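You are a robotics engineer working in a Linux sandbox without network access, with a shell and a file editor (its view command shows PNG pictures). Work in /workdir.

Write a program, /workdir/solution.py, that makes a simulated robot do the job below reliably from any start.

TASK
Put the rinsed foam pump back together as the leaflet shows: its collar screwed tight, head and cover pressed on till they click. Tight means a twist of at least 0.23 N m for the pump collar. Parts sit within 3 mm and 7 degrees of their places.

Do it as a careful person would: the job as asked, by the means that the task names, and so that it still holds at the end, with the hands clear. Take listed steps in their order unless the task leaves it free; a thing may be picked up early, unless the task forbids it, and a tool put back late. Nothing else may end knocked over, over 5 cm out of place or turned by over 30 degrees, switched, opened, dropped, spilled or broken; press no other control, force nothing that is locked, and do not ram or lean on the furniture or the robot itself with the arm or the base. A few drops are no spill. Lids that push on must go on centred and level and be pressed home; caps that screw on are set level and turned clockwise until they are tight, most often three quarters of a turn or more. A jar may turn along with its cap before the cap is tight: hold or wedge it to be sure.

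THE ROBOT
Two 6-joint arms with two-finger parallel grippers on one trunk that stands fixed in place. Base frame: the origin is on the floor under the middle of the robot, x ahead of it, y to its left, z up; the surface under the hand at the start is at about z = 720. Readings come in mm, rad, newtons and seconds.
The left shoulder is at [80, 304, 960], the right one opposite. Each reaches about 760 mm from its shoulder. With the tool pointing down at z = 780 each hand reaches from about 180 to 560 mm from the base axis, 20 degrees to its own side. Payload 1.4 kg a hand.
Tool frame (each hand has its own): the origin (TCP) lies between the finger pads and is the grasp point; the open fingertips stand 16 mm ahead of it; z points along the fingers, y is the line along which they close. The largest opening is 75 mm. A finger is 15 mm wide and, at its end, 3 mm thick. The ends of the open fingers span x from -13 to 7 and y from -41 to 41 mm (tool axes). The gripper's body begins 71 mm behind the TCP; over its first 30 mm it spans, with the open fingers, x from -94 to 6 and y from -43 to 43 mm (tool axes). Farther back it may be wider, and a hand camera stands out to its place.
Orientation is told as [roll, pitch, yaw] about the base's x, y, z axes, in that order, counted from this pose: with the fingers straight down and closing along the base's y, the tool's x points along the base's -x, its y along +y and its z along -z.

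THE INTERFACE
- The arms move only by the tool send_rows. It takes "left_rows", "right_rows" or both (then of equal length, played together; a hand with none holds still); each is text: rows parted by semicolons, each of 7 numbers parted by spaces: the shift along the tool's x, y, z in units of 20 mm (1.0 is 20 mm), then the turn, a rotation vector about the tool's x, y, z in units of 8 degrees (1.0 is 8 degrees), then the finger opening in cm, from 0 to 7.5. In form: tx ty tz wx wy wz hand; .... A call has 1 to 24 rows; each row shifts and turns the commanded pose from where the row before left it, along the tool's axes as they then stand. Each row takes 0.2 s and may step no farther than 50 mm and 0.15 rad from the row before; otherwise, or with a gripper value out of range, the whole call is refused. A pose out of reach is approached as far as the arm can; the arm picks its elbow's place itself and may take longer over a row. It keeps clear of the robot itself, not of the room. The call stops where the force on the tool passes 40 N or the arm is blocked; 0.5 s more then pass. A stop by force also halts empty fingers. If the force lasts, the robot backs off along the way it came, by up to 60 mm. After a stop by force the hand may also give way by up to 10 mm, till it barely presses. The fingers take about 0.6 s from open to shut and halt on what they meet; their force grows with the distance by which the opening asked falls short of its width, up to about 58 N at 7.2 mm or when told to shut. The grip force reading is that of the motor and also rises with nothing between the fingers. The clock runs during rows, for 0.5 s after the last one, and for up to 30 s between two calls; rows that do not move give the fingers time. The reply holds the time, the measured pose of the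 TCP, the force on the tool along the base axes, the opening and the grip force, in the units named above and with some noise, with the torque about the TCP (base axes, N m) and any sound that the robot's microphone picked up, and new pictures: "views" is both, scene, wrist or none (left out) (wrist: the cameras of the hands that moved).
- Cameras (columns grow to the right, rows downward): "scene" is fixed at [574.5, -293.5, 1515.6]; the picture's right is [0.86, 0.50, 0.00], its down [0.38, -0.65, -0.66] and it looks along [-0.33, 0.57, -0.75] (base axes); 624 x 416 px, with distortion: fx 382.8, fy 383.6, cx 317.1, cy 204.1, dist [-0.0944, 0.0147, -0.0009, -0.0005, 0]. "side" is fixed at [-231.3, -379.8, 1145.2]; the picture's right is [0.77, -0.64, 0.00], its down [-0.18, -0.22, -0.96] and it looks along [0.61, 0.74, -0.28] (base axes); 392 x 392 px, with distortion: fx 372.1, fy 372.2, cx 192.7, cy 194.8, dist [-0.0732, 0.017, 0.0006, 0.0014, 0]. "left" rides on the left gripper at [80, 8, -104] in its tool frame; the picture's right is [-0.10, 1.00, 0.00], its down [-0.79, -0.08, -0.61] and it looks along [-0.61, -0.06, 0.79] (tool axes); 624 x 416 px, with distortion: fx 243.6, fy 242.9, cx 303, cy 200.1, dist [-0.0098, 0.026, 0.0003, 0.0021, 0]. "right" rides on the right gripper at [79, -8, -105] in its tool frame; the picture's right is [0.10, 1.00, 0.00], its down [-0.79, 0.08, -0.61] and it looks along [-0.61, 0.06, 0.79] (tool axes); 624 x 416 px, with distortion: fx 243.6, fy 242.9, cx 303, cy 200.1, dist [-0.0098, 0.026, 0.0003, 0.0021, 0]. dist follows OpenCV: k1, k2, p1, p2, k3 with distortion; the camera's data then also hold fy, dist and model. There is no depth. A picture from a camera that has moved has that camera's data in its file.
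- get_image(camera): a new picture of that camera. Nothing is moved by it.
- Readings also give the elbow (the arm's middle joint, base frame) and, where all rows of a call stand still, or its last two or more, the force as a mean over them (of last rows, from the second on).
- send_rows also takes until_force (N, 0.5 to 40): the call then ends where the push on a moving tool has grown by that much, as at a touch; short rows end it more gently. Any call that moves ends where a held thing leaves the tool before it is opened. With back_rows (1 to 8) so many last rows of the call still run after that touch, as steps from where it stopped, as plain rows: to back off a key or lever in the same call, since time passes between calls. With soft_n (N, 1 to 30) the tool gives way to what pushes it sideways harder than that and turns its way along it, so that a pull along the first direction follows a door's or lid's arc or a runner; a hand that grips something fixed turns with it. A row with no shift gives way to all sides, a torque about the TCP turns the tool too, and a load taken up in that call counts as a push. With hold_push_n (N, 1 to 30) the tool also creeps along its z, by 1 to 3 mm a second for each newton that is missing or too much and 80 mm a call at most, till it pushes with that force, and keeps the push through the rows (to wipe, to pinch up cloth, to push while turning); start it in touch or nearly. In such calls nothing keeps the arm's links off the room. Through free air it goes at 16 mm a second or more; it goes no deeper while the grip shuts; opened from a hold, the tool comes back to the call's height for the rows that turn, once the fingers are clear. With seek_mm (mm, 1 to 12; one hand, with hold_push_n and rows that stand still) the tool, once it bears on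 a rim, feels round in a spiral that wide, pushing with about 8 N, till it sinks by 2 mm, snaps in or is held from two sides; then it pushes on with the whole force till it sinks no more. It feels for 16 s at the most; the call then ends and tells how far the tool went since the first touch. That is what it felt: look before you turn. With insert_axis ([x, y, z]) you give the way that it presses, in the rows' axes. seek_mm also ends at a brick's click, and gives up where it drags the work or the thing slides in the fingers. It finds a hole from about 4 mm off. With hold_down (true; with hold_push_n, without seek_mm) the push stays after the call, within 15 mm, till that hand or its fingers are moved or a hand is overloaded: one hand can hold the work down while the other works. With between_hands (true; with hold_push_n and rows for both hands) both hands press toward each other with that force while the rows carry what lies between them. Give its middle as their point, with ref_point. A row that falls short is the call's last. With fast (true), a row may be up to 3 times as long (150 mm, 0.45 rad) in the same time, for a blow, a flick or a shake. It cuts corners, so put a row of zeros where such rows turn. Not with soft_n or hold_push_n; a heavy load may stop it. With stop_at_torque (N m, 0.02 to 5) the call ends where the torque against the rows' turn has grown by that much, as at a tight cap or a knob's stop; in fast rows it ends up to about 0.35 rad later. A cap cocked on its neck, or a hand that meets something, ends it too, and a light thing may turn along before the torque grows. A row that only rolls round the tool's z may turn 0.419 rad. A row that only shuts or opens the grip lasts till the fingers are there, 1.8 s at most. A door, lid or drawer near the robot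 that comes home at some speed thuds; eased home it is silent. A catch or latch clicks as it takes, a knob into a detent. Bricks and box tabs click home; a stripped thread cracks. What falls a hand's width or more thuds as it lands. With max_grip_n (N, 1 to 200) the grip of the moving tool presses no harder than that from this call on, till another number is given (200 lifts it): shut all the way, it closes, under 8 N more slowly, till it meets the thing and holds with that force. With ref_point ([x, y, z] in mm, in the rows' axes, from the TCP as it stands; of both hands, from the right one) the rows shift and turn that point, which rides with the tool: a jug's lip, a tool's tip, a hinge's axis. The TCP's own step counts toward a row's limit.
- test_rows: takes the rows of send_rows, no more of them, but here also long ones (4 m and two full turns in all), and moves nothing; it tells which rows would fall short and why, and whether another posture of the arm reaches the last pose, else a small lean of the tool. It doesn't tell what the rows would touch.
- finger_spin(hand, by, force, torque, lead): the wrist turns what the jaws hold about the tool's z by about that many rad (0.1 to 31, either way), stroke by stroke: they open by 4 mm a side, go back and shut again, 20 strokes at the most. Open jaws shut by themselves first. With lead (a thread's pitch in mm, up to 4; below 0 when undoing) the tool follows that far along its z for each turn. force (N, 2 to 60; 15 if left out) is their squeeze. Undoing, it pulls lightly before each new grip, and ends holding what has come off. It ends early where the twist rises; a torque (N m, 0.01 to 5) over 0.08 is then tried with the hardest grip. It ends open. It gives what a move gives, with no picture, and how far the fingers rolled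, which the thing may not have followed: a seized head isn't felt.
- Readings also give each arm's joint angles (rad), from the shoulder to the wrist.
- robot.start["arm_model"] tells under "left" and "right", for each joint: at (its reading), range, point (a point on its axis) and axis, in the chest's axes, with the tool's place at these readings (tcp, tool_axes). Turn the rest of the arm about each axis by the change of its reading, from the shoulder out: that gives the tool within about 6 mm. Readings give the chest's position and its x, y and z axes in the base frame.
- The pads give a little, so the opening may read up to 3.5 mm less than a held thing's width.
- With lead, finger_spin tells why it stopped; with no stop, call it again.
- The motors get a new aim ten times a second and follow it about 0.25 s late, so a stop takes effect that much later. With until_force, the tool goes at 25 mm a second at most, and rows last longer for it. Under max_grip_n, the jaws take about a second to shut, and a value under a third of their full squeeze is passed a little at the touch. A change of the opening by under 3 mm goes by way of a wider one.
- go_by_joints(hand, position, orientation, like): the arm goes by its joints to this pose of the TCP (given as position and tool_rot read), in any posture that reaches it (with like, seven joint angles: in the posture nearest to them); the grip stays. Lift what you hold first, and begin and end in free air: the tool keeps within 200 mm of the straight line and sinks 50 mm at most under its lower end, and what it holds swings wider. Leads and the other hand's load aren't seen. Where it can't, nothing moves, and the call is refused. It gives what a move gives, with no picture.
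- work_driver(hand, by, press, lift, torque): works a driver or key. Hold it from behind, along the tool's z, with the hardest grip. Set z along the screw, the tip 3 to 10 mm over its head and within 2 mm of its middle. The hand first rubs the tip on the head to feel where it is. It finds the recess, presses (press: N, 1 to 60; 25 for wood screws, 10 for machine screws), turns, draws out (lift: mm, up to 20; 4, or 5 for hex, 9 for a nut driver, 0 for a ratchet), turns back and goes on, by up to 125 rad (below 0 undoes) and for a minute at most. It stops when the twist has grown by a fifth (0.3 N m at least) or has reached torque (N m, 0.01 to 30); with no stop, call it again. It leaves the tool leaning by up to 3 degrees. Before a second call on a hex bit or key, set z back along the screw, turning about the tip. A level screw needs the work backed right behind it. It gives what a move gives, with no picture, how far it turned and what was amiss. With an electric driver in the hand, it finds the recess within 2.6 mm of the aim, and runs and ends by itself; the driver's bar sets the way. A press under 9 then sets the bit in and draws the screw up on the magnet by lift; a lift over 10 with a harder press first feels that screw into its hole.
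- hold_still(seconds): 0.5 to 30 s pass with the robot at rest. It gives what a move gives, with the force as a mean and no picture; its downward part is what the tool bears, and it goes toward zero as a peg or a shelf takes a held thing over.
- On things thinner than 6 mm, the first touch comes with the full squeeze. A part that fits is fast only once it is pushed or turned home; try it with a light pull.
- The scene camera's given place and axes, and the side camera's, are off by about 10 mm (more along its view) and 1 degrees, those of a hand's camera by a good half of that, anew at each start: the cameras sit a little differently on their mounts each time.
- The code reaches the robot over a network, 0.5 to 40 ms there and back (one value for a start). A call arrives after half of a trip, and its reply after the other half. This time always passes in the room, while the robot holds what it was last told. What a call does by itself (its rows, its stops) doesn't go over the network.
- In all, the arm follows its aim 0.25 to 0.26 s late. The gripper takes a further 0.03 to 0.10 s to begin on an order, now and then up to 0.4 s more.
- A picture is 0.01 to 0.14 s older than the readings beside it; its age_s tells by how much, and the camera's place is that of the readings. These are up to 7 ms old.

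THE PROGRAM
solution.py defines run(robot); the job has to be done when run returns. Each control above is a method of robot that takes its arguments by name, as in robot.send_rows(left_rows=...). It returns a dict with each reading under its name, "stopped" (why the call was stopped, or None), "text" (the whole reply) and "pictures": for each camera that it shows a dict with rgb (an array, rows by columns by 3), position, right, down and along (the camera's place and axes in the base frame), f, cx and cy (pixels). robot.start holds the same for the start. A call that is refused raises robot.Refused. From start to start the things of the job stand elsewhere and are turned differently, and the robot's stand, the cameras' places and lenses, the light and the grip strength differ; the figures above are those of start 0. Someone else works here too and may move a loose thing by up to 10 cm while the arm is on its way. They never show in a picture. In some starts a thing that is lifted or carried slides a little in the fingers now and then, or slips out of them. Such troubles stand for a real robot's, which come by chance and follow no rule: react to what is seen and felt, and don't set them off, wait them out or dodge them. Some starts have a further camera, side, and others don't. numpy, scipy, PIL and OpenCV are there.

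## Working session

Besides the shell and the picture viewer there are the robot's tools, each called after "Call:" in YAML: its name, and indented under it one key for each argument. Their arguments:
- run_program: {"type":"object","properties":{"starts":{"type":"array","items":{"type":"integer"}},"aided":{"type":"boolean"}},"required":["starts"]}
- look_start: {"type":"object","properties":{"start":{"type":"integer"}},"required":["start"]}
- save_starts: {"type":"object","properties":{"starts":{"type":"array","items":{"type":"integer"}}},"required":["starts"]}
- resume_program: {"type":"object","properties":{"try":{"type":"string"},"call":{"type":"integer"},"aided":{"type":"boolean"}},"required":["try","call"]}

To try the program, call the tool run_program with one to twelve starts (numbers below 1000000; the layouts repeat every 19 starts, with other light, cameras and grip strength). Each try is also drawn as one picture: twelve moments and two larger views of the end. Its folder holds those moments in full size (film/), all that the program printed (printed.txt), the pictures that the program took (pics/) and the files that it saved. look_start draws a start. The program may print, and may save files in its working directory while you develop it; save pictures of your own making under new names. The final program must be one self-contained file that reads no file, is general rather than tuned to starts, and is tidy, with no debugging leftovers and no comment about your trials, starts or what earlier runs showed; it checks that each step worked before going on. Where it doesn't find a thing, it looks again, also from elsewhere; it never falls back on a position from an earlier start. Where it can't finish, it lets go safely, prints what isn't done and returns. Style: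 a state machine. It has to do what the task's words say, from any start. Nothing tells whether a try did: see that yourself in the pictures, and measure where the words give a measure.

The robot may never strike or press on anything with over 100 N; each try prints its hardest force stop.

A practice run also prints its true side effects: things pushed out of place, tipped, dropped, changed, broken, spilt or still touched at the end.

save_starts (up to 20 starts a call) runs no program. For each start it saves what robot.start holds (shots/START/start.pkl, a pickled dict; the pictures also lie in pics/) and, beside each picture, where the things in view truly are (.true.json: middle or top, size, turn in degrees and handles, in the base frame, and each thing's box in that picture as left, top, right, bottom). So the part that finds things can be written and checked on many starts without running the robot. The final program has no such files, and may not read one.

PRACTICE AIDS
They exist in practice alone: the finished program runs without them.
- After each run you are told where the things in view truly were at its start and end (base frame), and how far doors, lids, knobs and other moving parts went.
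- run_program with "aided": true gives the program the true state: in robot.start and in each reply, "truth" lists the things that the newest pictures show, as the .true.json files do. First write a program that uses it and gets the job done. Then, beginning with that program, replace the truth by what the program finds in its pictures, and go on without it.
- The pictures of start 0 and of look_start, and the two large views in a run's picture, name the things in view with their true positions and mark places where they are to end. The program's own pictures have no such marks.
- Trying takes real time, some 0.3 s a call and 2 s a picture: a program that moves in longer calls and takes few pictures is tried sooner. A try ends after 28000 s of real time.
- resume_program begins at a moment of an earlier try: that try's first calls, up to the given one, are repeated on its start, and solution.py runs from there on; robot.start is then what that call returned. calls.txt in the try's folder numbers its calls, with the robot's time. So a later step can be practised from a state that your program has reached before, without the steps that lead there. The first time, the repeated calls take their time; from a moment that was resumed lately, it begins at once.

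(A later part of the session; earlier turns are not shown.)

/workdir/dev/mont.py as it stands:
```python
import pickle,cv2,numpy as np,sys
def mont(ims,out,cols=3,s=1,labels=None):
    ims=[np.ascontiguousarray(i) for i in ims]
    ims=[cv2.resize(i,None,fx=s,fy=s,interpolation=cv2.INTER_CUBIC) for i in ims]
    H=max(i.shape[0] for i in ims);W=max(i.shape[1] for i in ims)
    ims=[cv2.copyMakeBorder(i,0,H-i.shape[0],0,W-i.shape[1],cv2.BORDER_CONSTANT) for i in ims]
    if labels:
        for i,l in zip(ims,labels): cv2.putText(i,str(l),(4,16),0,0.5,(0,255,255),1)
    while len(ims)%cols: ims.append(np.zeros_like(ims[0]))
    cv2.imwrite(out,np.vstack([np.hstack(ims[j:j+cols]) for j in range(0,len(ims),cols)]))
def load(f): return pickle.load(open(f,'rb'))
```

Call:
run_program:
  starts: [0,1,2,3,4,5,6,7,8,9]
  aided: true

```text
start 0: the program ran to its end; ended at 59 s after 34 calls; force stops 0; side effects: none; picture: runs/007_start0/film.png
truly, at the start (base frame, mm): pump bottle middle [304.0, 473.0, 779.0], turned -115.0 degrees; pump barrel middle [323.0, 160.0, 732.0], turned 41.0 degrees; pump spring middle [424.0, 113.0, 738.0], turned -70.0 degrees; valve pin middle [326.0, 352.0, 748.0], turned -91.0 degrees; pump piston middle [365.0, 242.0, 743.0], turned 177.0 degrees; foam mesh middle [466.0, 169.0, 730.0], turned 177.0 degrees; pump collar middle [322.0, -2.0, 735.0], turned 162.0 degrees; pump head middle [410.0, 204.0, 734.0], turned 0.0 degrees; pump cover middle [468.0, -52.0, 747.0], turned 143.0 degrees; filter housing middle [305.0, -145.0, 785.0], turned -90.0 degrees; parts holder middle [371.0, 351.0, 762.0], turned -91.0 degrees; filter housing middle [393.0, -145.0, 785.0], turned -90.0 degrees; filter housing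 middle [481.0, -145.0, 785.0], turned -90.0 degrees; sediment cartridge middle [305.0, -240.0, 777.0], turned -90.0 degrees; drip grid middle [227.0, -200.0, 733.0], turned -90.0 degrees; carbon cartridge middle [393.0, -240.0, 777.0], turned -90.0 degrees
truly, at the end (base frame, mm): pump bottle middle [304.0, 473.0, 779.0], turned -115.0 degrees; pump barrel middle [323.0, 160.0, 732.0], turned 41.0 degrees; pump spring middle [424.0, 113.0, 738.0], turned -70.0 degrees; valve pin middle [326.0, 352.0, 748.0], turned -91.0 degrees; pump piston middle [365.0, 242.0, 743.0], turned 177.0 degrees; foam mesh middle [466.0, 169.0, 730.0], turned 177.0 degrees; pump collar middle [322.0, -2.0, 735.0], turned 162.0 degrees; pump head middle [410.0, 204.0, 734.0], turned 0.0 degrees; pump cover middle [468.0, -52.0, 747.0], turned 143.0 degrees; sediment cartridge middle [305.0, -240.0, 777.0], turned -90.0 degrees; seal ring middle [245.0, -352.0, 734.0], turned -90.0 degrees; seal ring middle [245.0, -440.0, 734.0], turned -90.0 degrees; filter housing middle [305.0, -145.0, 785.0], turned -90.0 degrees; carbon cartridge middle [393.0, -240.0, 777.0], turned -90.0 degrees; seal rest middle [245.0, -440.0, 726.0], turned -90.0 degrees; drip grid middle [227.0, -200.0, 733.0], turned -90.0 degrees

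start 1: the program ran to its end; ended at 59 s after 34 calls; force stops 0; side effects: none; picture: runs/007_start1/film.png
truly, at the start (base frame, mm): pump bottle middle [359.0, 243.0, 779.0], turned 179.0 degrees; pump barrel middle [485.0, 110.0, 732.0], turned 159.0 degrees; pump spring middle [446.0, 186.0, 738.0], turned 9.0 degrees; valve pin middle [269.0, 320.0, 748.0], turned -90.0 degrees; pump piston middle [222.0, 76.0, 743.0], turned 68.0 degrees; foam mesh middle [460.0, 220.0, 730.0], turned 6.0 degrees; pump collar middle [343.0, 1.0, 735.0], turned -54.0 degrees; pump head middle [243.0, 224.0, 734.0], turned -130.0 degrees; pump cover middle [385.0, 134.0, 747.0], turned 10.0 degrees; filter housing middle [305.0, -145.0, 785.0], turned -90.0 degrees; parts holder middle [314.0, 320.0, 762.0], turned -90.0 degrees; filter housing middle [393.0, -145.0, 785.0], turned -90.0 degrees; sediment cartridge middle [305.0, -240.0, 777.0], turned -90.0 degrees; filter housing middle [481.0, -145.0, 785.0], turned -90.0 degrees; drip grid middle [227.0, -200.0, 733.0], turned -90.0 degrees; carbon cartridge middle [393.0, -240.0, 777.0], turned -90.0 degrees
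truly, at the end (base frame, mm): pump bottle middle [359.0, 243.0, 779.0], turned 179.0 degrees; pump barrel middle [485.0, 110.0, 732.0], turned 159.0 degrees; pump spring middle [446.0, 186.0, 738.0], turned 9.0 degrees; valve pin middle [269.0, 320.0, 748.0], turned -90.0 degrees; pump piston middle [222.0, 76.0, 743.0], turned 68.0 degrees; foam mesh middle [460.0, 220.0, 730.0], turned 6.0 degrees; pump collar middle [343.0, 1.0, 735.0], turned -54.0 degrees; pump head middle [243.0, 224.0, 734.0], turned -130.0 degrees; pump cover middle [385.0, 134.0, 747.0], turned 10.0 degrees; sediment cartridge middle [305.0, -240.0, 777.0], turned -90.0 degrees; seal ring middle [245.0, -352.0, 734.0], turned -90.0 degrees; parts holder middle [314.0, 320.0, 762.0], turned -90.0 degrees; seal ring middle [245.0, -440.0, 734.0], turned -90.0 degrees; filter housing middle [305.0, -145.0, 785.0], turned -90.0 degrees; carbon cartridge middle [393.0, -240.0, 777.0], turned -90.0 degrees; seal rest middle [245.0, -440.0, 726.0], turned -90.0 degrees

start 2: the program ran to its end; ended at 59 s after 34 calls; force stops 0; side effects: none; picture: runs/007_start2/film.png
truly, at the start (base frame, mm): pump bottle middle [386.0, 217.0, 779.0], turned 45.0 degrees; pump barrel middle [270.0, 161.0, 732.0], turned 179.0 degrees; pump spring middle [469.0, 184.0, 738.0], turned 3.0 degrees; valve pin middle [350.0, 364.0, 748.0], turned -80.0 degrees; pump piston middle [472.0, 104.0, 743.0], turned 70.0 degrees; foam mesh middle [485.0, 232.0, 730.0], turned -112.0 degrees; pump collar middle [388.0, 67.0, 735.0], turned 160.0 degrees; pump head middle [334.0, -25.0, 734.0], turned -24.0 degrees; pump cover middle [260.0, 59.0, 747.0], turned 68.0 degrees; filter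 housing middle [305.0, -145.0, 785.0], turned -90.0 degrees; filter housing middle [393.0, -145.0, 785.0], turned -90.0 degrees; parts holder middle [394.0, 372.0, 762.0], turned -80.0 degrees; sediment cartridge middle [305.0, -240.0, 777.0], turned -90.0 degrees; drip grid middle [227.0, -200.0, 733.0], turned -90.0 degrees; filter housing middle [481.0, -145.0, 785.0], turned -90.0 degrees; carbon cartridge middle [393.0, -240.0, 777.0], turned -90.0 degrees
truly, at the end (base frame, mm): pump bottle middle [386.0, 217.0, 779.0], turned 45.0 degrees; pump barrel middle [270.0, 161.0, 732.0], turned 179.0 degrees; pump spring middle [469.0, 184.0, 738.0], turned 3.0 degrees; valve pin middle [350.0, 364.0, 748.0], turned -80.0 degrees; pump piston middle [472.0, 104.0, 743.0], turned 70.0 degrees; foam mesh middle [485.0, 232.0, 730.0], turned -112.0 degrees; pump collar middle [388.0, 67.0, 735.0], turned 160.0 degrees; pump head middle [334.0, -25.0, 734.0], turned -24.0 degrees; pump cover middle [260.0, 59.0, 747.0], turned 68.0 degrees; sediment cartridge middle [305.0, -240.0, 777.0], turned -90.0 degrees; seal ring middle [245.0, -352.0, 734.0], turned -90.0 degrees; seal ring middle [245.0, -440.0, 734.0], turned -90.0 degrees; filter housing middle [305.0, -145.0, 785.0], turned -90.0 degrees; carbon cartridge middle [393.0, -240.0, 777.0], turned -90.0 degrees; drip grid middle [227.0, -200.0, 733.0], turned -90.0 degrees; seal rest middle [245.0, -440.0, 726.0], turned -90.0 degrees

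start 3: the program ran to its end; ended at 59 s after 34 calls; force stops 0; side effects: none; picture: runs/007_start3/film.png
truly, at the start (base frame, mm): pump bottle middle [427.0, 452.0, 779.0], turned -139.0 degrees; pump barrel middle [541.0, 239.0, 732.0], turned -7.0 degrees; pump spring middle [343.0, 97.0, 738.0], turned 104.0 degrees; valve pin middle [311.0, 307.0, 748.0], turned -87.0 degrees; pump piston middle [517.0, 68.0, 743.0], turned -177.0 degrees; foam mesh middle [450.0, 241.0, 730.0], turned 119.0 degrees; pump collar middle [435.0, 172.0, 735.0], turned 77.0 degrees; pump head middle [438.0, 9.0, 734.0], turned 53.0 degrees; pump cover middle [328.0, 214.0, 747.0], turned -112.0 degrees; filter housing middle [355.0, -145.0, 785.0], turned -90.0 degrees; filter housing middle [443.0, -145.0, 785.0], turned -90.0 degrees; parts holder middle [356.0, 310.0, 762.0], turned -87.0 degrees; drip grid middle [277.0, -200.0, 733.0], turned -90.0 degrees; sediment cartridge middle [355.0, -240.0, 777.0], turned -90.0 degrees; filter housing middle [531.0, -145.0, 785.0], turned -90.0 degrees; carbon cartridge middle [443.0, -240.0, 777.0], turned -90.0 degrees
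truly, at the end (base frame, mm): pump bottle middle [427.0, 452.0, 779.0], turned -139.0 degrees; pump barrel middle [541.0, 239.0, 732.0], turned -7.0 degrees; pump spring middle [343.0, 97.0, 738.0], turned 104.0 degrees; valve pin middle [311.0, 307.0, 748.0], turned -87.0 degrees; pump piston middle [517.0, 68.0, 743.0], turned -177.0 degrees; foam mesh middle [450.0, 241.0, 730.0], turned 119.0 degrees; pump collar middle [435.0, 172.0, 735.0], turned 77.0 degrees; pump head middle [438.0, 9.0, 734.0], turned 53.0 degrees; pump cover middle [328.0, 214.0, 747.0], turned -112.0 degrees; seal ring middle [295.0, -352.0, 734.0], turned -90.0 degrees; sediment cartridge middle [355.0, -240.0, 777.0], turned -90.0 degrees; seal ring middle [295.0, -440.0, 734.0], turned -90.0 degrees; parts holder middle [356.0, 310.0, 762.0], turned -87.0 degrees; seal rest middle [295.0, -440.0, 726.0], turned -90.0 degrees; drip grid middle [277.0, -200.0, 733.0], turned -90.0 degrees; filter housing middle [355.0, -145.0, 785.0], turned -90.0 degrees

start 4: the program ran to its end; ended at 60 s after 34 calls; force stops 0; side effects: none; picture: runs/007_start4/film.png
truly, at the start (base frame, mm): pump bottle middle [234.0, 232.0, 779.0], turned -176.0 degrees; pump barrel middle [430.0, 410.0, 732.0], turned 62.0 degrees; pump spring middle [266.0, 386.0, 738.0], turned -112.0 degrees; valve pin middle [270.0, 335.0, 748.0], turned -90.0 degrees; pump piston middle [395.0, 119.0, 743.0], turned 121.0 degrees; foam mesh middle [248.0, 47.0, 730.0], turned 60.0 degrees; pump collar middle [386.0, -51.0, 735.0], turned 79.0 degrees; pump head middle [327.0, 222.0, 734.0], turned 25.0 degrees; pump cover middle [306.0, 74.0, 747.0], turned -24.0 degrees; filter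 housing middle [255.0, -145.0, 785.0], turned -90.0 degrees; parts holder middle [315.0, 335.0, 762.0], turned -90.0 degrees; filter housing middle [343.0, -145.0, 785.0], turned -90.0 degrees; filter housing middle [431.0, -145.0, 785.0], turned -90.0 degrees; sediment cartridge middle [255.0, -240.0, 777.0], turned -90.0 degrees; carbon cartridge middle [343.0, -240.0, 777.0], turned -90.0 degrees; drip grid middle [177.0, -200.0, 733.0], turned -90.0 degrees
truly, at the end (base frame, mm): pump bottle middle [234.0, 232.0, 779.0], turned -176.0 degrees; pump barrel middle [430.0, 410.0, 732.0], turned 62.0 degrees; pump spring middle [266.0, 386.0, 738.0], turned -112.0 degrees; valve pin middle [270.0, 335.0, 748.0], turned -90.0 degrees; pump piston middle [395.0, 119.0, 743.0], turned 121.0 degrees; foam mesh middle [248.0, 47.0, 730.0], turned 60.0 degrees; pump collar middle [386.0, -51.0, 735.0], turned 79.0 degrees; pump head middle [327.0, 222.0, 734.0], turned 25.0 degrees; pump cover middle [306.0, 74.0, 747.0], turned -24.0 degrees; sediment cartridge middle [255.0, -240.0, 777.0], turned -90.0 degrees; seal ring middle [195.0, -352.0, 734.0], turned -90.0 degrees; carbon cartridge middle [343.0, -240.0, 777.0], turned -90.0 degrees; parts holder middle [315.0, 335.0, 762.0], turned -90.0 degrees; filter housing middle [255.0, -145.0, 785.0], turned -90.0 degrees; seal ring middle [195.0, -440.0, 734.0], turned -90.0 degrees; seal rest middle [195.0, -440.0, 726.0], turned -90.0 degrees

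start 5: the program ran to its end; ended at 62 s after 34 calls; force stops 0; side effects: none; picture: runs/007_start5/film.png
truly, at the start (base frame, mm): pump bottle middle [270.0, 229.0, 779.0], turned 5.0 degrees; pump barrel middle [377.0, 280.0, 734.0], turned 44.0 degrees; pump spring middle [412.0, 426.0, 738.0], turned 44.0 degrees; valve pin middle [267.0, 331.0, 748.0], turned -87.0 degrees; pump piston middle [431.0, 77.0, 743.0], turned 46.0 degrees; foam mesh middle [492.0, 165.0, 730.0], turned -135.0 degrees; pump collar middle [385.0, -60.0, 735.0], turned -146.0 degrees; pump head middle [409.0, 19.0, 734.0], turned 38.0 degrees; pump cover middle [369.0, 153.0, 747.0], turned 101.0 degrees; sediment cartridge middle [305.0, -240.0, 777.0], turned -90.0 degrees; carbon cartridge middle [393.0, -240.0, 777.0], turned -90.0 degrees; seal ring middle [245.0, -352.0, 734.0], turned -90.0 degrees; parts holder middle [312.0, 333.0, 762.0], turned -87.0 degrees; seal ring middle [245.0, -440.0, 734.0], turned -90.0 degrees; seal rest middle [245.0, -440.0, 726.0], turned -90.0 degrees; water filter base middle [410.0, -440.0, 750.0], turned -90.0 degrees
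truly, at the end (base frame, mm): pump bottle middle [270.0, 229.0, 779.0], turned 5.0 degrees; pump barrel middle [377.0, 280.0, 734.0], turned 44.0 degrees; pump spring middle [412.0, 426.0, 738.0], turned 44.0 degrees; valve pin middle [267.0, 331.0, 748.0], turned -87.0 degrees; pump piston middle [431.0, 77.0, 743.0], turned 46.0 degrees; foam mesh middle [492.0, 165.0, 730.0], turned -135.0 degrees; pump collar middle [385.0, -60.0, 735.0], turned -146.0 degrees; pump head middle [409.0, 19.0, 734.0], turned 38.0 degrees; pump cover middle [369.0, 153.0, 747.0], turned 101.0 degrees; sediment cartridge middle [305.0, -240.0, 777.0], turned -90.0 degrees; seal ring middle [245.0, -352.0, 734.0], turned -90.0 degrees; parts holder middle [312.0, 333.0, 762.0], turned -87.0 degrees; seal ring middle [245.0, -440.0, 734.0], turned -90.0 degrees; filter housing middle [305.0, -145.0, 785.0], turned -90.0 degrees; carbon cartridge middle [393.0, -240.0, 777.0], turned -90.0 degrees; seal rest middle [245.0, -440.0, 726.0], turned -90.0 degrees

start 6: the program ran to its end; ended at 59 s after 34 calls; force stops 0; side effects: none; picture: runs/007_start6/film.png
truly, at the start (base frame, mm): pump bottle middle [354.0, 456.0, 779.0], turned 85.0 degrees; pump barrel middle [504.0, 267.0, 732.0], turned 159.0 degrees; pump spring middle [306.0, 152.0, 738.0], turned 48.0 degrees; valve pin middle [320.0, 335.0, 748.0], turned -90.0 degrees; pump piston middle [439.0, 2.0, 743.0], turned 41.0 degrees; foam mesh middle [411.0, 252.0, 730.0], turned -80.0 degrees; pump collar middle [294.0, 224.0, 735.0], turned 142.0 degrees; pump head middle [328.0, 74.0, 734.0], turned -124.0 degrees; pump cover middle [463.0, 150.0, 747.0], turned 127.0 degrees;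 parts holder middle [365.0, 335.0, 762.0], turned -90.0 degrees; filter housing middle [305.0, -145.0, 785.0], turned -90.0 degrees; filter housing middle [393.0, -145.0, 785.0], turned -90.0 degrees; filter housing middle [481.0, -145.0, 785.0], turned -90.0 degrees; sediment cartridge middle [305.0, -240.0, 777.0], turned -90.0 degrees; drip grid middle [227.0, -200.0, 733.0], turned -90.0 degrees; carbon cartridge middle [393.0, -240.0, 777.0], turned -90.0 degrees
truly, at the end (base frame, mm): pump bottle middle [354.0, 456.0, 779.0], turned 85.0 degrees; pump barrel middle [504.0, 267.0, 732.0], turned 159.0 degrees; pump spring middle [306.0, 152.0, 738.0], turned 48.0 degrees; valve pin middle [320.0, 335.0, 748.0], turned -90.0 degrees; pump piston middle [439.0, 2.0, 743.0], turned 41.0 degrees; foam mesh middle [411.0, 252.0, 730.0], turned -80.0 degrees; pump collar middle [294.0, 224.0, 735.0], turned 142.0 degrees; pump head middle [328.0, 74.0, 734.0], turned -124.0 degrees; pump cover middle [463.0, 150.0, 747.0], turned 127.0 degrees; sediment cartridge middle [305.0, -240.0, 777.0], turned -90.0 degrees; seal ring middle [245.0, -352.0, 734.0], turned -90.0 degrees; seal ring middle [245.0, -440.0, 734.0], turned -90.0 degrees; filter housing middle [305.0, -145.0, 785.0], turned -90.0 degrees; carbon cartridge middle [393.0, -240.0, 777.0], turned -90.0 degrees; seal rest middle [245.0, -440.0, 726.0], turned -90.0 degrees; drip grid middle [227.0, -200.0, 733.0], turned -90.0 degrees

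start 7: the program ran to its end; ended at 59 s after 34 calls; force stops 0; side effects: none; picture: runs/007_start7/film.png
truly, at the start (base frame, mm): pump bottle middle [261.0, 114.0, 779.0], turned 0.0 degrees; pump barrel middle [366.0, 183.0, 732.0], turned 179.0 degrees; pump spring middle [265.0, 47.0, 738.0], turned -64.0 degrees; valve pin middle [264.0, 313.0, 748.0], turned -79.0 degrees; pump piston middle [412.0, 162.0, 743.0], turned -105.0 degrees; foam mesh middle [240.0, 458.0, 730.0], turned -4.0 degrees; pump collar middle [452.0, 25.0, 735.0], turned -40.0 degrees; pump head middle [430.0, 227.0, 734.0], turned -24.0 degrees; pump cover middle [244.0, 210.0, 747.0], turned -108.0 degrees; filter housing middle [305.0, -145.0, 785.0], turned -90.0 degrees; parts holder middle [308.0, 321.0, 762.0], turned -79.0 degrees; filter housing middle [393.0, -145.0, 785.0], turned -90.0 degrees; sediment cartridge middle [305.0, -240.0, 777.0], turned -90.0 degrees; filter housing middle [481.0, -145.0, 785.0], turned -90.0 degrees; drip grid middle [227.0, -200.0, 733.0], turned -90.0 degrees; carbon cartridge middle [393.0, -240.0, 777.0], turned -90.0 degrees
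truly, at the end (base frame, mm): pump bottle middle [261.0, 114.0, 779.0], turned 0.0 degrees; pump barrel middle [366.0, 183.0, 732.0], turned 179.0 degrees; pump spring middle [265.0, 47.0, 738.0], turned -64.0 degrees; valve pin middle [264.0, 313.0, 748.0], turned -79.0 degrees; pump piston middle [412.0, 162.0, 743.0], turned -105.0 degrees; foam mesh middle [240.0, 458.0, 730.0], turned -4.0 degrees; pump collar middle [452.0, 25.0, 735.0], turned -40.0 degrees; pump head middle [430.0, 227.0, 734.0], turned -24.0 degrees; pump cover middle [244.0, 210.0, 747.0], turned -108.0 degrees; sediment cartridge middle [305.0, -240.0, 777.0], turned -90.0 degrees; seal ring middle [245.0, -352.0, 734.0], turned -90.0 degrees; parts holder middle [308.0, 321.0, 762.0], turned -79.0 degrees; seal ring middle [245.0, -440.0, 734.0], turned -90.0 degrees; filter housing middle [305.0, -145.0, 785.0], turned -90.0 degrees; carbon cartridge middle [393.0, -240.0, 777.0], turned -90.0 degrees; seal rest middle [245.0, -440.0, 726.0], turned -90.0 degrees

start 8: the program ran to its end; ended at 58 s after 34 calls; force stops 0; side effects: none; picture: runs/007_start8/film.png
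truly, at the start (base frame, mm): pump bottle middle [485.0, 137.0, 779.0], turned 121.0 degrees; pump barrel middle [457.0, 2.0, 732.0], turned 32.0 degrees; pump spring middle [319.0, 358.0, 743.0], turned 79.0 degrees; valve pin middle [324.0, 331.0, 748.0], turned -102.0 degrees; pump piston middle [379.0, 56.0, 743.0], turned 88.0 degrees; foam mesh middle [439.0, 208.0, 730.0], turned 35.0 degrees; pump collar middle [311.0, 203.0, 735.0], turned -168.0 degrees; pump head middle [234.0, 195.0, 734.0], turned -156.0 degrees; pump cover middle [317.0, 124.0, 747.0], turned -17.0 degrees; parts holder middle [369.0, 322.0, 762.0], turned -102.0 degrees; filter housing middle [305.0, -195.0, 785.0], turned -90.0 degrees; filter housing middle [393.0, -195.0, 785.0], turned -90.0 degrees; filter housing middle [481.0, -195.0, 785.0], turned -90.0 degrees; drip grid middle [227.0, -250.0, 733.0], turned -90.0 degrees; sediment cartridge middle [305.0, -290.0, 777.0], turned -90.0 degrees; carbon cartridge middle [393.0, -290.0, 777.0], turned -90.0 degrees
truly, at the end (base frame, mm): pump bottle middle [485.0, 137.0, 779.0], turned 121.0 degrees; pump barrel middle [457.0, 2.0, 732.0], turned 32.0 degrees; pump spring middle [319.0, 358.0, 743.0], turned 79.0 degrees; valve pin middle [324.0, 331.0, 748.0], turned -102.0 degrees; pump piston middle [379.0, 56.0, 743.0], turned 88.0 degrees; foam mesh middle [439.0, 208.0, 730.0], turned 35.0 degrees; pump collar middle [311.0, 203.0, 735.0], turned -168.0 degrees; pump head middle [234.0, 195.0, 734.0], turned -156.0 degrees; pump cover middle [317.0, 124.0, 747.0], turned -17.0 degrees; sediment cartridge middle [305.0, -290.0, 777.0], turned -90.0 degrees; filter housing middle [305.0, -195.0, 785.0], turned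 -90.0 degrees; seal ring middle [245.0, -402.0, 734.0], turned -90.0 degrees; drip grid middle [227.0, -250.0, 733.0], turned -90.0 degrees; carbon cartridge middle [393.0, -290.0, 777.0], turned -90.0 degrees; filter housing middle [393.0, -195.0, 785.0], turned -90.0 degrees; parts holder middle [369.0, 322.0, 762.0], turned -102.0 degrees

start 9: the program ran to its end; ended at 59 s after 34 calls; force stops 0; side effects: none; picture: runs/007_start9/film.png
truly, at the start (base frame, mm): pump bottle middle [342.0, 370.0, 779.0], turned 75.0 degrees; pump barrel middle [280.0, 329.0, 732.0], turned -95.0 degrees; pump spring middle [367.0, 92.0, 738.0], turned -165.0 degrees; valve pin middle [285.0, 272.0, 748.0], turned -88.0 degrees; pump piston middle [228.0, 159.0, 743.0], turned 21.0 degrees; foam mesh middle [421.0, 196.0, 730.0], turned 176.0 degrees; pump collar middle [245.0, -34.0, 735.0], turned -140.0 degrees; pump head middle [371.0, 22.0, 734.0], turned 170.0 degrees; pump cover middle [340.0, 171.0, 747.0], turned -59.0 degrees; parts holder middle [330.0, 274.0, 762.0], turned -88.0 degrees; filter housing middle [255.0, -195.0, 785.0], turned -90.0 degrees; filter housing middle [343.0, -195.0, 785.0], turned -90.0 degrees; filter housing middle [431.0, -195.0, 785.0], turned -90.0 degrees; leaflet middle [591.0, 193.0, 853.0], turned -88.0 degrees; sediment cartridge middle [255.0, -290.0, 777.0], turned -90.0 degrees; drip grid middle [177.0, -250.0, 733.0], turned -90.0 degrees
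truly, at the end (base frame, mm): pump bottle middle [342.0, 370.0, 779.0], turned 75.0 degrees; pump barrel middle [280.0, 329.0, 732.0], turned -95.0 degrees; pump spring middle [367.0, 92.0, 738.0], turned -165.0 degrees; valve pin middle [285.0, 272.0, 748.0], turned -88.0 degrees; pump piston middle [228.0, 159.0, 743.0], turned 21.0 degrees; foam mesh middle [421.0, 196.0, 730.0], turned 176.0 degrees; pump collar middle [245.0, -34.0, 735.0], turned -140.0 degrees; pump head middle [371.0, 22.0, 734.0], turned 170.0 degrees; pump cover middle [340.0, 171.0, 747.0], turned -59.0 degrees; sediment cartridge middle [255.0, -290.0, 777.0], turned -90.0 degrees; filter housing middle [255.0, -195.0, 785.0], turned -90.0 degrees; carbon cartridge middle [343.0, -290.0, 777.0], turned -90.0 degrees; seal ring middle [195.0, -402.0, 734.0], turned -90.0 degrees; filter housing middle [343.0, -195.0, 785.0], turned -90.0 degrees; drip grid middle [177.0, -250.0, 733.0], turned -90.0 degrees; parts holder middle [330.0, 274.0, 762.0], turned -88.0 degrees
```

Call:
run_program:
  starts: [10,11,12,13,14,15,16,17,18]
  aided: true

```text
start 10: the program ran to its end; ended at 63 s after 34 calls; force stops 0; side effects: none; picture: runs/008_start10/film.png
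truly, at the start (base frame, mm): pump bottle middle [584.0, -51.0, 779.0], turned 134.0 degrees; pump barrel middle [464.0, 211.0, 732.0], turned 149.0 degrees; pump spring middle [254.0, 305.0, 727.0], turned 94.0 degrees; valve pin middle [340.0, 318.0, 748.0], turned -90.0 degrees; pump piston middle [405.0, 460.0, 743.0], turned 52.0 degrees; foam mesh middle [421.0, 224.0, 730.0], turned 170.0 degrees; pump collar middle [322.0, 138.0, 735.0], turned 121.0 degrees; pump head middle [503.0, 11.0, 734.0], turned -92.0 degrees; pump cover middle [401.0, 85.0, 747.0], turned -93.0 degrees; seal ring middle [295.0, -352.0, 734.0], turned -90.0 degrees; seal ring middle [295.0, -440.0, 734.0], turned -90.0 degrees; sediment cartridge middle [355.0, -240.0, 777.0], turned -90.0 degrees; seal rest middle [295.0, -440.0, 726.0], turned -90.0 degrees; parts holder middle [385.0, 318.0, 762.0], turned -90.0 degrees; seal ring middle [295.0, -528.0, 734.0], turned -90.0 degrees; carbon cartridge middle [443.0, -240.0, 777.0], turned -90.0 degrees
truly, at the end (base frame, mm): pump bottle middle [584.0, -51.0, 779.0], turned 134.0 degrees; pump barrel middle [464.0, 211.0, 732.0], turned 149.0 degrees; pump spring middle [254.0, 305.0, 727.0], turned 94.0 degrees; valve pin middle [340.0, 318.0, 748.0], turned -90.0 degrees; pump piston middle [405.0, 460.0, 743.0], turned 52.0 degrees; foam mesh middle [421.0, 224.0, 730.0], turned 170.0 degrees; pump collar middle [322.0, 138.0, 735.0], turned 121.0 degrees; pump head middle [503.0, 11.0, 734.0], turned -92.0 degrees; pump cover middle [401.0, 85.0, 747.0], turned -93.0 degrees; seal ring middle [295.0, -352.0, 734.0], turned -90.0 degrees; sediment cartridge middle [355.0, -240.0, 777.0], turned -90.0 degrees; seal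 ring middle [295.0, -440.0, 734.0], turned -90.0 degrees; seal rest middle [295.0, -440.0, 726.0], turned -90.0 degrees; drip grid middle [277.0, -200.0, 733.0], turned -90.0 degrees; parts holder middle [385.0, 318.0, 762.0], turned -90.0 degrees; filter housing middle [355.0, -145.0, 785.0], turned -90.0 degrees

start 11: the program ran to its end; ended at 58 s after 34 calls; force stops 0; side effects: none; picture: runs/008_start11/film.png
truly, at the start (base frame, mm): pump bottle middle [478.0, 186.0, 779.0], turned -170.0 degrees; pump barrel middle [290.0, 86.0, 732.0], turned -20.0 degrees; pump spring middle [205.0, 333.0, 738.0], turned 29.0 degrees; valve pin middle [327.0, 347.0, 748.0], turned -82.0 degrees; pump piston middle [347.0, 258.0, 743.0], turned -132.0 degrees; foam mesh middle [411.0, 239.0, 730.0], turned -105.0 degrees; pump collar middle [292.0, -16.0, 735.0], turned -100.0 degrees; pump head middle [237.0, 181.0, 734.0], turned -54.0 degrees; pump cover middle [395.0, -35.0, 747.0], turned -28.0 degrees; filter housing middle [305.0, -145.0, 785.0], turned -90.0 degrees; parts holder middle [372.0, 353.0, 762.0], turned -82.0 degrees; filter housing middle [393.0, -145.0, 785.0], turned -90.0 degrees; filter housing middle [481.0, -145.0, 785.0], turned -90.0 degrees; sediment cartridge middle [305.0, -240.0, 777.0], turned -90.0 degrees; drip grid middle [227.0, -200.0, 733.0], turned -90.0 degrees; carbon cartridge middle [393.0, -240.0, 777.0], turned -90.0 degrees
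truly, at the end (base frame, mm): pump bottle middle [478.0, 186.0, 779.0], turned -170.0 degrees; pump barrel middle [290.0, 86.0, 732.0], turned -20.0 degrees; pump spring middle [205.0, 333.0, 738.0], turned 29.0 degrees; valve pin middle [327.0, 347.0, 748.0], turned -82.0 degrees; pump piston middle [347.0, 258.0, 743.0], turned -132.0 degrees; foam mesh middle [411.0, 239.0, 730.0], turned -105.0 degrees; pump collar middle [292.0, -16.0, 735.0], turned -100.0 degrees; pump head middle [237.0, 181.0, 734.0], turned -54.0 degrees; pump cover middle [395.0, -35.0, 747.0], turned -28.0 degrees; sediment cartridge middle [305.0, -240.0, 777.0], turned -90.0 degrees; seal ring middle [245.0, -352.0, 734.0], turned -90.0 degrees; seal ring middle [245.0, -440.0, 734.0], turned -90.0 degrees; filter housing middle [305.0, -145.0, 785.0], turned -90.0 degrees; carbon cartridge middle [393.0, -240.0, 777.0], turned -90.0 degrees; seal rest middle [245.0, -440.0, 726.0], turned -90.0 degrees; drip grid middle [227.0, -200.0, 733.0], turned -90.0 degrees

start 12: the program ran to its end; ended at 53 s after 34 calls; force stops 0; side effects: none; picture: runs/008_start12/film.png
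truly, at the start (base frame, mm): pump bottle middle [390.0, -131.0, 779.0], turned -97.0 degrees; pump barrel middle [403.0, 270.0, 740.0], turned -172.0 degrees; pump spring middle [429.0, 36.0, 738.0], turned 82.0 degrees; valve pin middle [291.0, 238.0, 748.0], turned -91.0 degrees; pump piston middle [292.0, -136.0, 743.0], turned 1.0 degrees; foam mesh middle [205.0, 63.0, 730.0], turned -10.0 degrees; pump collar middle [274.0, 50.0, 735.0], turned -7.0 degrees; pump head middle [342.0, 102.0, 734.0], turned 41.0 degrees; pump cover middle [329.0, -31.0, 747.0], turned -84.0 degrees; filter housing middle [255.0, -245.0, 785.0], turned -90.0 degrees; filter housing middle [343.0, -245.0, 785.0], turned -90.0 degrees; filter housing middle [431.0, -245.0, 785.0], turned -90.0 degrees; parts holder middle [336.0, 237.0, 762.0], turned -91.0 degrees; sediment cartridge middle [255.0, -340.0, 777.0], turned -90.0 degrees; carbon cartridge middle [343.0, -340.0, 777.0], turned -90.0 degrees; ceramic cartridge middle [431.0, -340.0, 777.0], turned -90.0 degrees
truly, at the end (base frame, mm): pump bottle middle [390.0, -131.0, 779.0], turned -97.0 degrees; pump barrel middle [403.0, 270.0, 740.0], turned -172.0 degrees; pump spring middle [429.0, 36.0, 738.0], turned 82.0 degrees; valve pin middle [291.0, 238.0, 748.0], turned -91.0 degrees; pump piston middle [292.0, -136.0, 743.0], turned 1.0 degrees; foam mesh middle [205.0, 63.0, 730.0], turned -10.0 degrees; pump collar middle [274.0, 50.0, 735.0], turned -7.0 degrees; pump head middle [342.0, 102.0, 734.0], turned 41.0 degrees; pump cover middle [329.0, -31.0, 747.0], turned -84.0 degrees; sediment cartridge middle [255.0, -340.0, 777.0], turned -90.0 degrees; filter housing middle [255.0, -245.0, 785.0],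 turned -90.0 degrees; carbon cartridge middle [343.0, -340.0, 777.0], turned -90.0 degrees; filter housing middle [343.0, -245.0, 785.0], turned -90.0 degrees; drip grid middle [177.0, -300.0, 733.0], turned -90.0 degrees; seal ring middle [195.0, -452.0, 734.0], turned -90.0 degrees; parts holder middle [336.0, 237.0, 762.0], turned -91.0 degrees
!! right None ['right hand out of reach, approached as far as the arm can: row 7 (row 7: the arm would meet the other arm; short by 29.0 mm and 0.017 rad)']
!! right None ['right hand out of reach, approached as far as the arm can: row 1 (row 1: the arm would meet the other arm; short by 4.0 mm and 0.017 rad)']
!! right None ['right hand out of reach, approached as far as the arm can: row 2 (row 2: the arm would meet the other arm; short by 9.0 mm and 0.052 rad)']
!! right None ['right hand out of reach, approached as far as the arm can: row 3 (row 3: the arm would meet the other arm; short by 2.0 mm and 0.052 rad)']
!! right None ['right hand out of reach, approached as far as the arm can: row 3 (row 3: the arm would meet the other arm; short by 18.0 mm and 0.052 rad)']

start 13: the program ran to its end; ended at 59 s after 34 calls; force stops 0; side effects: none; picture: runs/008_start13/film.png
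truly, at the start (base frame, mm): pump bottle middle [230.0, 228.0, 779.0], turned 161.0 degrees; pump barrel middle [400.0, 55.0, 732.0], turned -56.0 degrees; pump spring middle [331.0, 457.0, 738.0], turned 136.0 degrees; valve pin middle [272.0, 333.0, 748.0], turned -86.0 degrees; pump piston middle [331.0, 152.0, 743.0], turned 58.0 degrees; foam mesh middle [339.0, 267.0, 730.0], turned -160.0 degrees; pump collar middle [270.0, 16.0, 735.0], turned 43.0 degrees; pump head middle [218.0, 119.0, 734.0], turned 162.0 degrees; pump cover middle [453.0, 211.0, 747.0], turned -68.0 degrees; parts holder middle [317.0, 336.0, 762.0], turned -86.0 degrees; filter housing middle [305.0, -145.0, 785.0], turned -90.0 degrees; filter housing middle [393.0, -145.0, 785.0], turned -90.0 degrees; filter housing middle [481.0, -145.0, 785.0], turned -90.0 degrees; sediment cartridge middle [305.0, -240.0, 777.0], turned -90.0 degrees; drip grid middle [227.0, -200.0, 733.0], turned -90.0 degrees; carbon cartridge middle [393.0, -240.0, 777.0], turned -90.0 degrees
truly, at the end (base frame, mm): pump bottle middle [230.0, 228.0, 779.0], turned 161.0 degrees; pump barrel middle [400.0, 55.0, 732.0], turned -56.0 degrees; pump spring middle [331.0, 457.0, 738.0], turned 136.0 degrees; valve pin middle [272.0, 333.0, 748.0], turned -86.0 degrees; pump piston middle [331.0, 152.0, 743.0], turned 58.0 degrees; foam mesh middle [339.0, 267.0, 730.0], turned -160.0 degrees; pump collar middle [270.0, 16.0, 735.0], turned 43.0 degrees; pump head middle [218.0, 119.0, 734.0], turned 162.0 degrees; pump cover middle [453.0, 211.0, 747.0], turned -68.0 degrees; sediment cartridge middle [305.0, -240.0, 777.0], turned -90.0 degrees; seal ring middle [245.0, -352.0, 734.0], turned -90.0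 degrees; parts holder middle [317.0, 336.0, 762.0], turned -86.0 degrees; seal ring middle [245.0, -440.0, 734.0], turned -90.0 degrees; seal rest middle [245.0, -440.0, 726.0], turned -90.0 degrees; filter housing middle [305.0, -145.0, 785.0], turned -90.0 degrees; carbon cartridge middle [393.0, -240.0, 777.0], turned -90.0 degrees

start 14: the program ran to its end; ended at 58 s after 34 calls; force stops 0; side effects: none; picture: runs/008_start14/film.png
truly, at the start (base frame, mm): pump bottle middle [332.0, 207.0, 779.0], turned -36.0 degrees; pump barrel middle [392.0, 420.0, 731.0], turned -89.0 degrees; pump spring middle [521.0, 381.0, 743.0], turned -160.0 degrees; valve pin middle [364.0, 362.0, 748.0], turned -78.0 degrees; pump piston middle [450.0, 470.0, 743.0], turned -111.0 degrees; foam mesh middle [508.0, 246.0, 730.0], turned -42.0 degrees; pump collar middle [280.0, 29.0, 735.0], turned -148.0 degrees; pump head middle [394.0, 284.0, 734.0], turned -85.0 degrees; pump cover middle [419.0, 74.0, 747.0], turned -50.0 degrees; filter housing middle [355.0, -145.0, 785.0], turned -90.0 degrees; parts holder middle [408.0, 371.0, 762.0], turned -78.0 degrees; filter housing middle [443.0, -145.0, 785.0], turned -90.0 degrees; drip grid middle [277.0, -200.0, 733.0], turned -90.0 degrees; sediment cartridge middle [355.0, -240.0, 777.0], turned -90.0 degrees; filter housing middle [531.0, -145.0, 785.0], turned -90.0 degrees; carbon cartridge middle [443.0, -240.0, 777.0], turned -90.0 degrees
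truly, at the end (base frame, mm): pump bottle middle [332.0, 207.0, 779.0], turned -36.0 degrees; pump barrel middle [392.0, 420.0, 731.0], turned -89.0 degrees; pump spring middle [521.0, 381.0, 743.0], turned -160.0 degrees; valve pin middle [364.0, 362.0, 748.0], turned -78.0 degrees; pump piston middle [450.0, 470.0, 743.0], turned -111.0 degrees; foam mesh middle [508.0, 246.0, 730.0], turned -42.0 degrees; pump collar middle [280.0, 29.0, 735.0], turned -148.0 degrees; pump head middle [394.0, 284.0, 734.0], turned -85.0 degrees; pump cover middle [419.0, 74.0, 747.0], turned -50.0 degrees; sediment cartridge middle [355.0, -240.0, 777.0], turned -90.0 degrees; seal ring middle [295.0, -352.0, 734.0], turned -90.0 degrees; seal ring middle [295.0, -440.0, 734.0], turned -90.0 degrees; drip grid middle [277.0, -200.0, 733.0], turned -90.0 degrees; seal rest middle [295.0, -440.0, 726.0], turned -90.0 degrees; filter housing middle [355.0, -145.0, 785.0], turned -90.0 degrees; carbon cartridge middle [443.0, -240.0, 777.0], turned -90.0 degrees

start 15: the program ran to its end; ended at 59 s after 34 calls; force stops 0; side effects: none; picture: runs/008_start15/film.png
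truly, at the start (base frame, mm): pump bottle middle [487.0, 238.0, 779.0], turned 179.0 degrees; pump barrel middle [247.0, 151.0, 732.0], turned 63.0 degrees; pump spring middle [237.0, 20.0, 738.0], turned 51.0 degrees; valve pin middle [321.0, 323.0, 748.0], turned -84.0 degrees; pump piston middle [350.0, 447.0, 743.0], turned -43.0 degrees; foam mesh middle [192.0, 322.0, 730.0], turned -166.0 degrees; pump collar middle [396.0, 148.0, 735.0], turned 127.0 degrees; pump head middle [315.0, -4.0, 734.0], turned 125.0 degrees; pump cover middle [406.0, -40.0, 747.0], turned -113.0 degrees; filter housing middle [305.0, -145.0, 785.0], turned -90.0 degrees; parts holder middle [366.0, 328.0, 762.0], turned -84.0 degrees; filter housing middle [393.0, -145.0, 785.0], turned -90.0 degrees; filter housing middle [481.0, -145.0, 785.0], turned -90.0 degrees; sediment cartridge middle [305.0, -240.0, 777.0], turned -90.0 degrees; drip grid middle [227.0, -200.0, 733.0], turned -90.0 degrees; carbon cartridge middle [393.0, -240.0, 777.0], turned -90.0 degrees
truly, at the end (base frame, mm): pump bottle middle [487.0, 238.0, 779.0], turned 179.0 degrees; pump barrel middle [247.0, 151.0, 732.0], turned 63.0 degrees; pump spring middle [237.0, 20.0, 738.0], turned 51.0 degrees; valve pin middle [321.0, 323.0, 748.0], turned -84.0 degrees; pump piston middle [350.0, 447.0, 743.0], turned -43.0 degrees; foam mesh middle [192.0, 322.0, 730.0], turned -166.0 degrees; pump collar middle [396.0, 148.0, 735.0], turned 127.0 degrees; pump head middle [315.0, -4.0, 734.0], turned 125.0 degrees; pump cover middle [406.0, -40.0, 747.0], turned -113.0 degrees; sediment cartridge middle [305.0, -240.0, 777.0], turned -90.0 degrees; seal ring middle [245.0, -352.0, 734.0], turned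 -90.0 degrees; filter housing middle [305.0, -145.0, 785.0], turned -90.0 degrees; seal ring middle [245.0, -440.0, 734.0], turned -90.0 degrees; carbon cartridge middle [393.0, -240.0, 777.0], turned -90.0 degrees; drip grid middle [227.0, -200.0, 733.0], turned -90.0 degrees; seal rest middle [245.0, -440.0, 726.0], turned -90.0 degrees

start 16: the program ran to its end; ended at 58 s after 34 calls; force stops 0; side effects: none; picture: runs/008_start16/film.png
truly, at the start (base frame, mm): pump bottle middle [396.0, 244.0, 779.0], turned 10.0 degrees; pump barrel middle [430.0, 389.0, 734.0], turned 157.0 degrees; pump spring middle [303.0, 271.0, 738.0], turned 4.0 degrees; valve pin middle [257.0, 349.0, 748.0], turned -89.0 degrees; pump piston middle [281.0, 457.0, 743.0], turned 83.0 degrees; foam mesh middle [297.0, 229.0, 730.0], turned -146.0 degrees; pump collar middle [353.0, -18.0, 735.0], turned -46.0 degrees; pump head middle [226.0, 181.0, 734.0], turned 65.0 degrees; pump cover middle [219.0, 81.0, 747.0], turned -112.0 degrees; filter housing middle [255.0, -145.0, 785.0], turned -90.0 degrees; filter housing middle [343.0, -145.0, 785.0], turned -90.0 degrees; parts holder middle [302.0, 349.0, 762.0], turned -89.0 degrees; filter housing middle [431.0, -145.0, 785.0], turned -90.0 degrees; sediment cartridge middle [255.0, -240.0, 777.0], turned -90.0 degrees; carbon cartridge middle [343.0, -240.0, 777.0], turned -90.0 degrees; drip grid middle [177.0, -200.0, 733.0], turned -90.0 degrees
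truly, at the end (base frame, mm): pump bottle middle [396.0, 244.0, 779.0], turned 10.0 degrees; pump barrel middle [430.0, 389.0, 734.0], turned 157.0 degrees; pump spring middle [303.0, 271.0, 738.0], turned 4.0 degrees; valve pin middle [257.0, 349.0, 748.0], turned -89.0 degrees; pump piston middle [281.0, 457.0, 743.0], turned 83.0 degrees; foam mesh middle [297.0, 229.0, 730.0], turned -146.0 degrees; pump collar middle [353.0, -18.0, 735.0], turned -46.0 degrees; pump head middle [226.0, 181.0, 734.0], turned 65.0 degrees; pump cover middle [219.0, 81.0, 747.0], turned -112.0 degrees; sediment cartridge middle [255.0, -240.0, 777.0], turned -90.0 degrees; seal ring middle [195.0, -352.0, 734.0], turned -90.0 degrees; carbon cartridge middle [343.0, -240.0, 777.0], turned -90.0 degrees; parts holder middle [302.0, 349.0, 762.0], turned -89.0 degrees; filter housing middle [255.0, -145.0, 785.0], turned -90.0 degrees; seal ring middle [195.0, -440.0, 734.0], turned -90.0 degrees; seal rest middle [195.0, -440.0, 726.0], turned -90.0 degrees

start 17: the program ran to its end; ended at 59 s after 34 calls; force stops 0; side effects: none; picture: runs/008_start17/film.png
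truly, at the start (base frame, mm): pump bottle middle [296.0, 210.0, 779.0], turned 71.0 degrees; pump barrel middle [406.0, 444.0, 732.0], turned -48.0 degrees; pump spring middle [228.0, 423.0, 738.0], turned -150.0 degrees; valve pin middle [332.0, 310.0, 748.0], turned -87.0 degrees; pump piston middle [479.0, -18.0, 743.0], turned 152.0 degrees; foam mesh middle [448.0, 440.0, 730.0], turned 50.0 degrees; pump collar middle [383.0, 180.0, 735.0], turned 96.0 degrees; pump head middle [496.0, 212.0, 734.0], turned -9.0 degrees; pump cover middle [344.0, 58.0, 747.0], turned -173.0 degrees; filter housing middle [305.0, -145.0, 785.0], turned -90.0 degrees; filter housing middle [393.0, -145.0, 785.0], turned -90.0 degrees; parts holder middle [377.0, 313.0, 762.0], turned -87.0 degrees; sediment cartridge middle [305.0, -240.0, 777.0], turned -90.0 degrees; filter housing middle [481.0, -145.0, 785.0], turned -90.0 degrees; drip grid middle [227.0, -200.0, 733.0], turned -90.0 degrees; carbon cartridge middle [393.0, -240.0, 777.0], turned -90.0 degrees
truly, at the end (base frame, mm): pump bottle middle [296.0, 210.0, 779.0], turned 71.0 degrees; pump barrel middle [406.0, 444.0, 732.0], turned -48.0 degrees; pump spring middle [228.0, 423.0, 738.0], turned -150.0 degrees; valve pin middle [332.0, 310.0, 748.0], turned -87.0 degrees; pump piston middle [479.0, -18.0, 743.0], turned 152.0 degrees; foam mesh middle [448.0, 440.0, 730.0], turned 50.0 degrees; pump collar middle [383.0, 180.0, 735.0], turned 96.0 degrees; pump head middle [496.0, 212.0, 734.0], turned -9.0 degrees; pump cover middle [344.0, 58.0, 747.0], turned -173.0 degrees; sediment cartridge middle [305.0, -240.0, 777.0], turned -90.0 degrees; seal ring middle [245.0, -352.0, 734.0], turned -90.0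 degrees; seal ring middle [245.0, -440.0, 734.0], turned -90.0 degrees; filter housing middle [305.0, -145.0, 785.0], turned -90.0 degrees; carbon cartridge middle [393.0, -240.0, 777.0], turned -90.0 degrees; seal rest middle [245.0, -440.0, 726.0], turned -90.0 degrees; drip grid middle [227.0, -200.0, 733.0], turned -90.0 degrees

start 18: the program ran to its end; ended at 58 s after 34 calls; force stops 0; side effects: none; picture: runs/008_start18/film.png
truly, at the start (base frame, mm): pump bottle middle [318.0, 224.0, 779.0], turned -6.0 degrees; pump barrel middle [417.0, 309.0, 732.0], turned 2.0 degrees; pump spring middle [232.0, 177.0, 738.0], turned -170.0 degrees; valve pin middle [241.0, 338.0, 748.0], turned -108.0 degrees; pump piston middle [386.0, -27.0, 743.0], turned 170.0 degrees; foam mesh middle [412.0, 147.0, 730.0], turned 117.0 degrees; pump collar middle [231.0, -111.0, 735.0], turned 165.0 degrees; pump head middle [217.0, 52.0, 734.0], turned 94.0 degrees; pump cover middle [335.0, 121.0, 747.0], turned -152.0 degrees; parts holder middle [284.0, 324.0, 762.0], turned -108.0 degrees; filter housing middle [255.0, -195.0, 785.0], turned -90.0 degrees; filter housing middle [343.0, -195.0, 785.0], turned -90.0 degrees; filter housing middle [431.0, -195.0, 785.0], turned -90.0 degrees; sediment cartridge middle [255.0, -290.0, 777.0], turned -90.0 degrees; leaflet middle [571.0, 207.0, 853.0], turned -89.0 degrees; carbon cartridge middle [343.0, -290.0, 777.0], turned -90.0 degrees
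truly, at the end (base frame, mm): pump bottle middle [318.0, 224.0, 779.0], turned -6.0 degrees; pump barrel middle [417.0, 309.0, 732.0], turned 2.0 degrees; pump spring middle [232.0, 177.0, 738.0], turned -170.0 degrees; valve pin middle [241.0, 338.0, 748.0], turned -108.0 degrees; pump piston middle [386.0, -27.0, 743.0], turned 170.0 degrees; foam mesh middle [412.0, 147.0, 730.0], turned 117.0 degrees; pump collar middle [231.0, -111.0, 735.0], turned 165.0 degrees; pump head middle [217.0, 52.0, 734.0], turned 94.0 degrees; pump cover middle [335.0, 121.0, 747.0], turned -152.0 degrees; sediment cartridge middle [255.0, -290.0, 777.0], turned -90.0 degrees; filter housing middle [255.0, -195.0, 785.0], turned -90.0 degrees; carbon cartridge middle [343.0, -290.0, 777.0], turned -90.0 degrees; parts holder middle [284.0, 324.0, 762.0], turned -108.0 degrees; seal ring middle [195.0, -402.0, 734.0], turned -90.0 degrees; filter housing middle [343.0, -195.0, 785.0], turned -90.0 degrees; drip grid middle [177.0, -250.0, 733.0], turned -90.0 degrees
```

```bash
cd /workdir/dev; mkdir -p surveys; for s in $(seq 0 18); do cp ../runs/00[78]_start$s/survey.pkl surveys/$s.pkl; done; cat > /tmp/t.py <<'E'
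import sys; sys.path.insert(0,'/workdir/dev')
from mont import *
for s in range(19):
    D=load(f'/workdir/dev/surveys/{s}.pkl'); T={}
    for d in D:
        for t in d.get('truth',[]): T[t['name'],tuple(t['centre'])]=t
    print(s,D[0]['left_position'],D[0]['right_position'],[(t['centre'],t['yaw'],t['size']) for t in T.values() if t['name']=='leaflet'],[t['tilt'] for t in T.values() if t['name'] in('pump barrel','pump spring')])
D=load('/workdir/dev/surveys/12.pkl')
mont([list(d['pictures'].values())[0]['rgb'][::-1,::-1,::-1] for d in D[8:]],'/workdir/pics/m.png',3,1,range(8,17))
E
python3 /tmp/t.py
```

```text
0 [290.6, 363.7, 977.0] [272.7, 8.7, 977.4] [([643.0, 238.0, 853.0], -91.0, [420.0, 193.0, 265.0])] [80, 0]
1 [299.9, 258.0, 977.8] [272.3, 3.9, 977.5] [([638.0, 208.0, 853.0], -89.0, [420.0, 193.0, 265.0])] [80, 0]
2 [327.4, 302.2, 978.1] [272.0, -26.6, 977.3] [([633.0, 306.0, 853.0], -88.0, [420.0, 193.0, 265.0])] [80, 0]
3 [270.1, 357.7, 1028.1] [272.2, 2.3, 978.3] [([679.0, 133.0, 853.0], -89.0, [420.0, 193.0, 265.0])] [80, 0]
4 [274.1, 420.4, 978.0] [270.7, 25.5, 977.2] [([589.0, 220.0, 853.0], -90.0, [420.0, 193.0, 265.0])] [80, 0]
5 [276.6, 281.6, 978.1] [312.2, -358.2, 972.8] [([631.0, 213.0, 853.0], -89.0, [420.0, 193.0, 265.0])] [84, 0]
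6 [338.4, 371.2, 980.1] [272.0, 27.8, 976.7] [([639.0, 220.0, 853.0], -90.0, [420.0, 193.0, 265.0])] [80, 0]
7 [298.5, 257.1, 978.1] [272.8, -4.0, 978.0] [([632.0, 155.0, 853.0], -89.0, [420.0, 193.0, 265.0])] [80, 0]
8 [296.0, 342.6, 978.0] [273.0, 5.7, 976.7] [([642.0, 189.0, 853.0], -89.0, [420.0, 193.0, 265.0])] [80, 0]
9 [317.1, 368.1, 977.2] [270.3, 35.2, 976.3] [([591.0, 193.0, 853.0], -88.0, [420.0, 193.0, 265.0])] [80, 0]
10 [284.6, 274.3, 977.9] [302.4, -387.6, 974.7] [([680.0, 297.0, 853.0], -91.0, [420.0, 193.0, 265.0])] [80, 99]
11 [319.7, 275.2, 977.9] [270.7, 24.3, 977.0] [([635.0, 292.0, 853.0], -93.0, [420.0, 193.0, 265.0])] [80, 0]
12 [265.0, 71.3, 978.1] [283.3, -177.2, 1032.0] [([589.0, 91.0, 853.0], -88.0, [420.0, 193.0, 265.0])] [91, 0]
13 [259.0, 297.9, 977.5] [271.6, 28.3, 976.5] [([637.0, 213.0, 853.0], -89.0, [420.0, 193.0, 265.0])] [80, 0]
14 [326.8, 384.6, 977.3] [272.1, 4.6, 977.5] [([689.0, 220.0, 853.0], -90.0, [420.0, 193.0, 265.0])] [81, 0]
15 [272.1, 283.1, 977.7] [273.1, 15.1, 977.0] [([645.0, 195.0, 853.0], -91.0, [420.0, 193.0, 265.0])] [80, 0]
16 [268.0, 362.7, 1005.8] [272.2, 8.7, 977.4] [([577.0, 238.0, 853.0], -89.0, [420.0, 193.0, 265.0])] [84, 0]
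17 [252.0, 369.5, 977.8] [272.4, -5.1, 977.5] [([642.0, 210.0, 853.0], -90.0, [420.0, 193.0, 265.0])] [80, 0]
18 [293.2, 263.9, 978.1] [270.8, -38.0, 977.3] [([571.0, 207.0, 853.0], -89.0, [420.0, 193.0, 265.0])] [80, 0]
```

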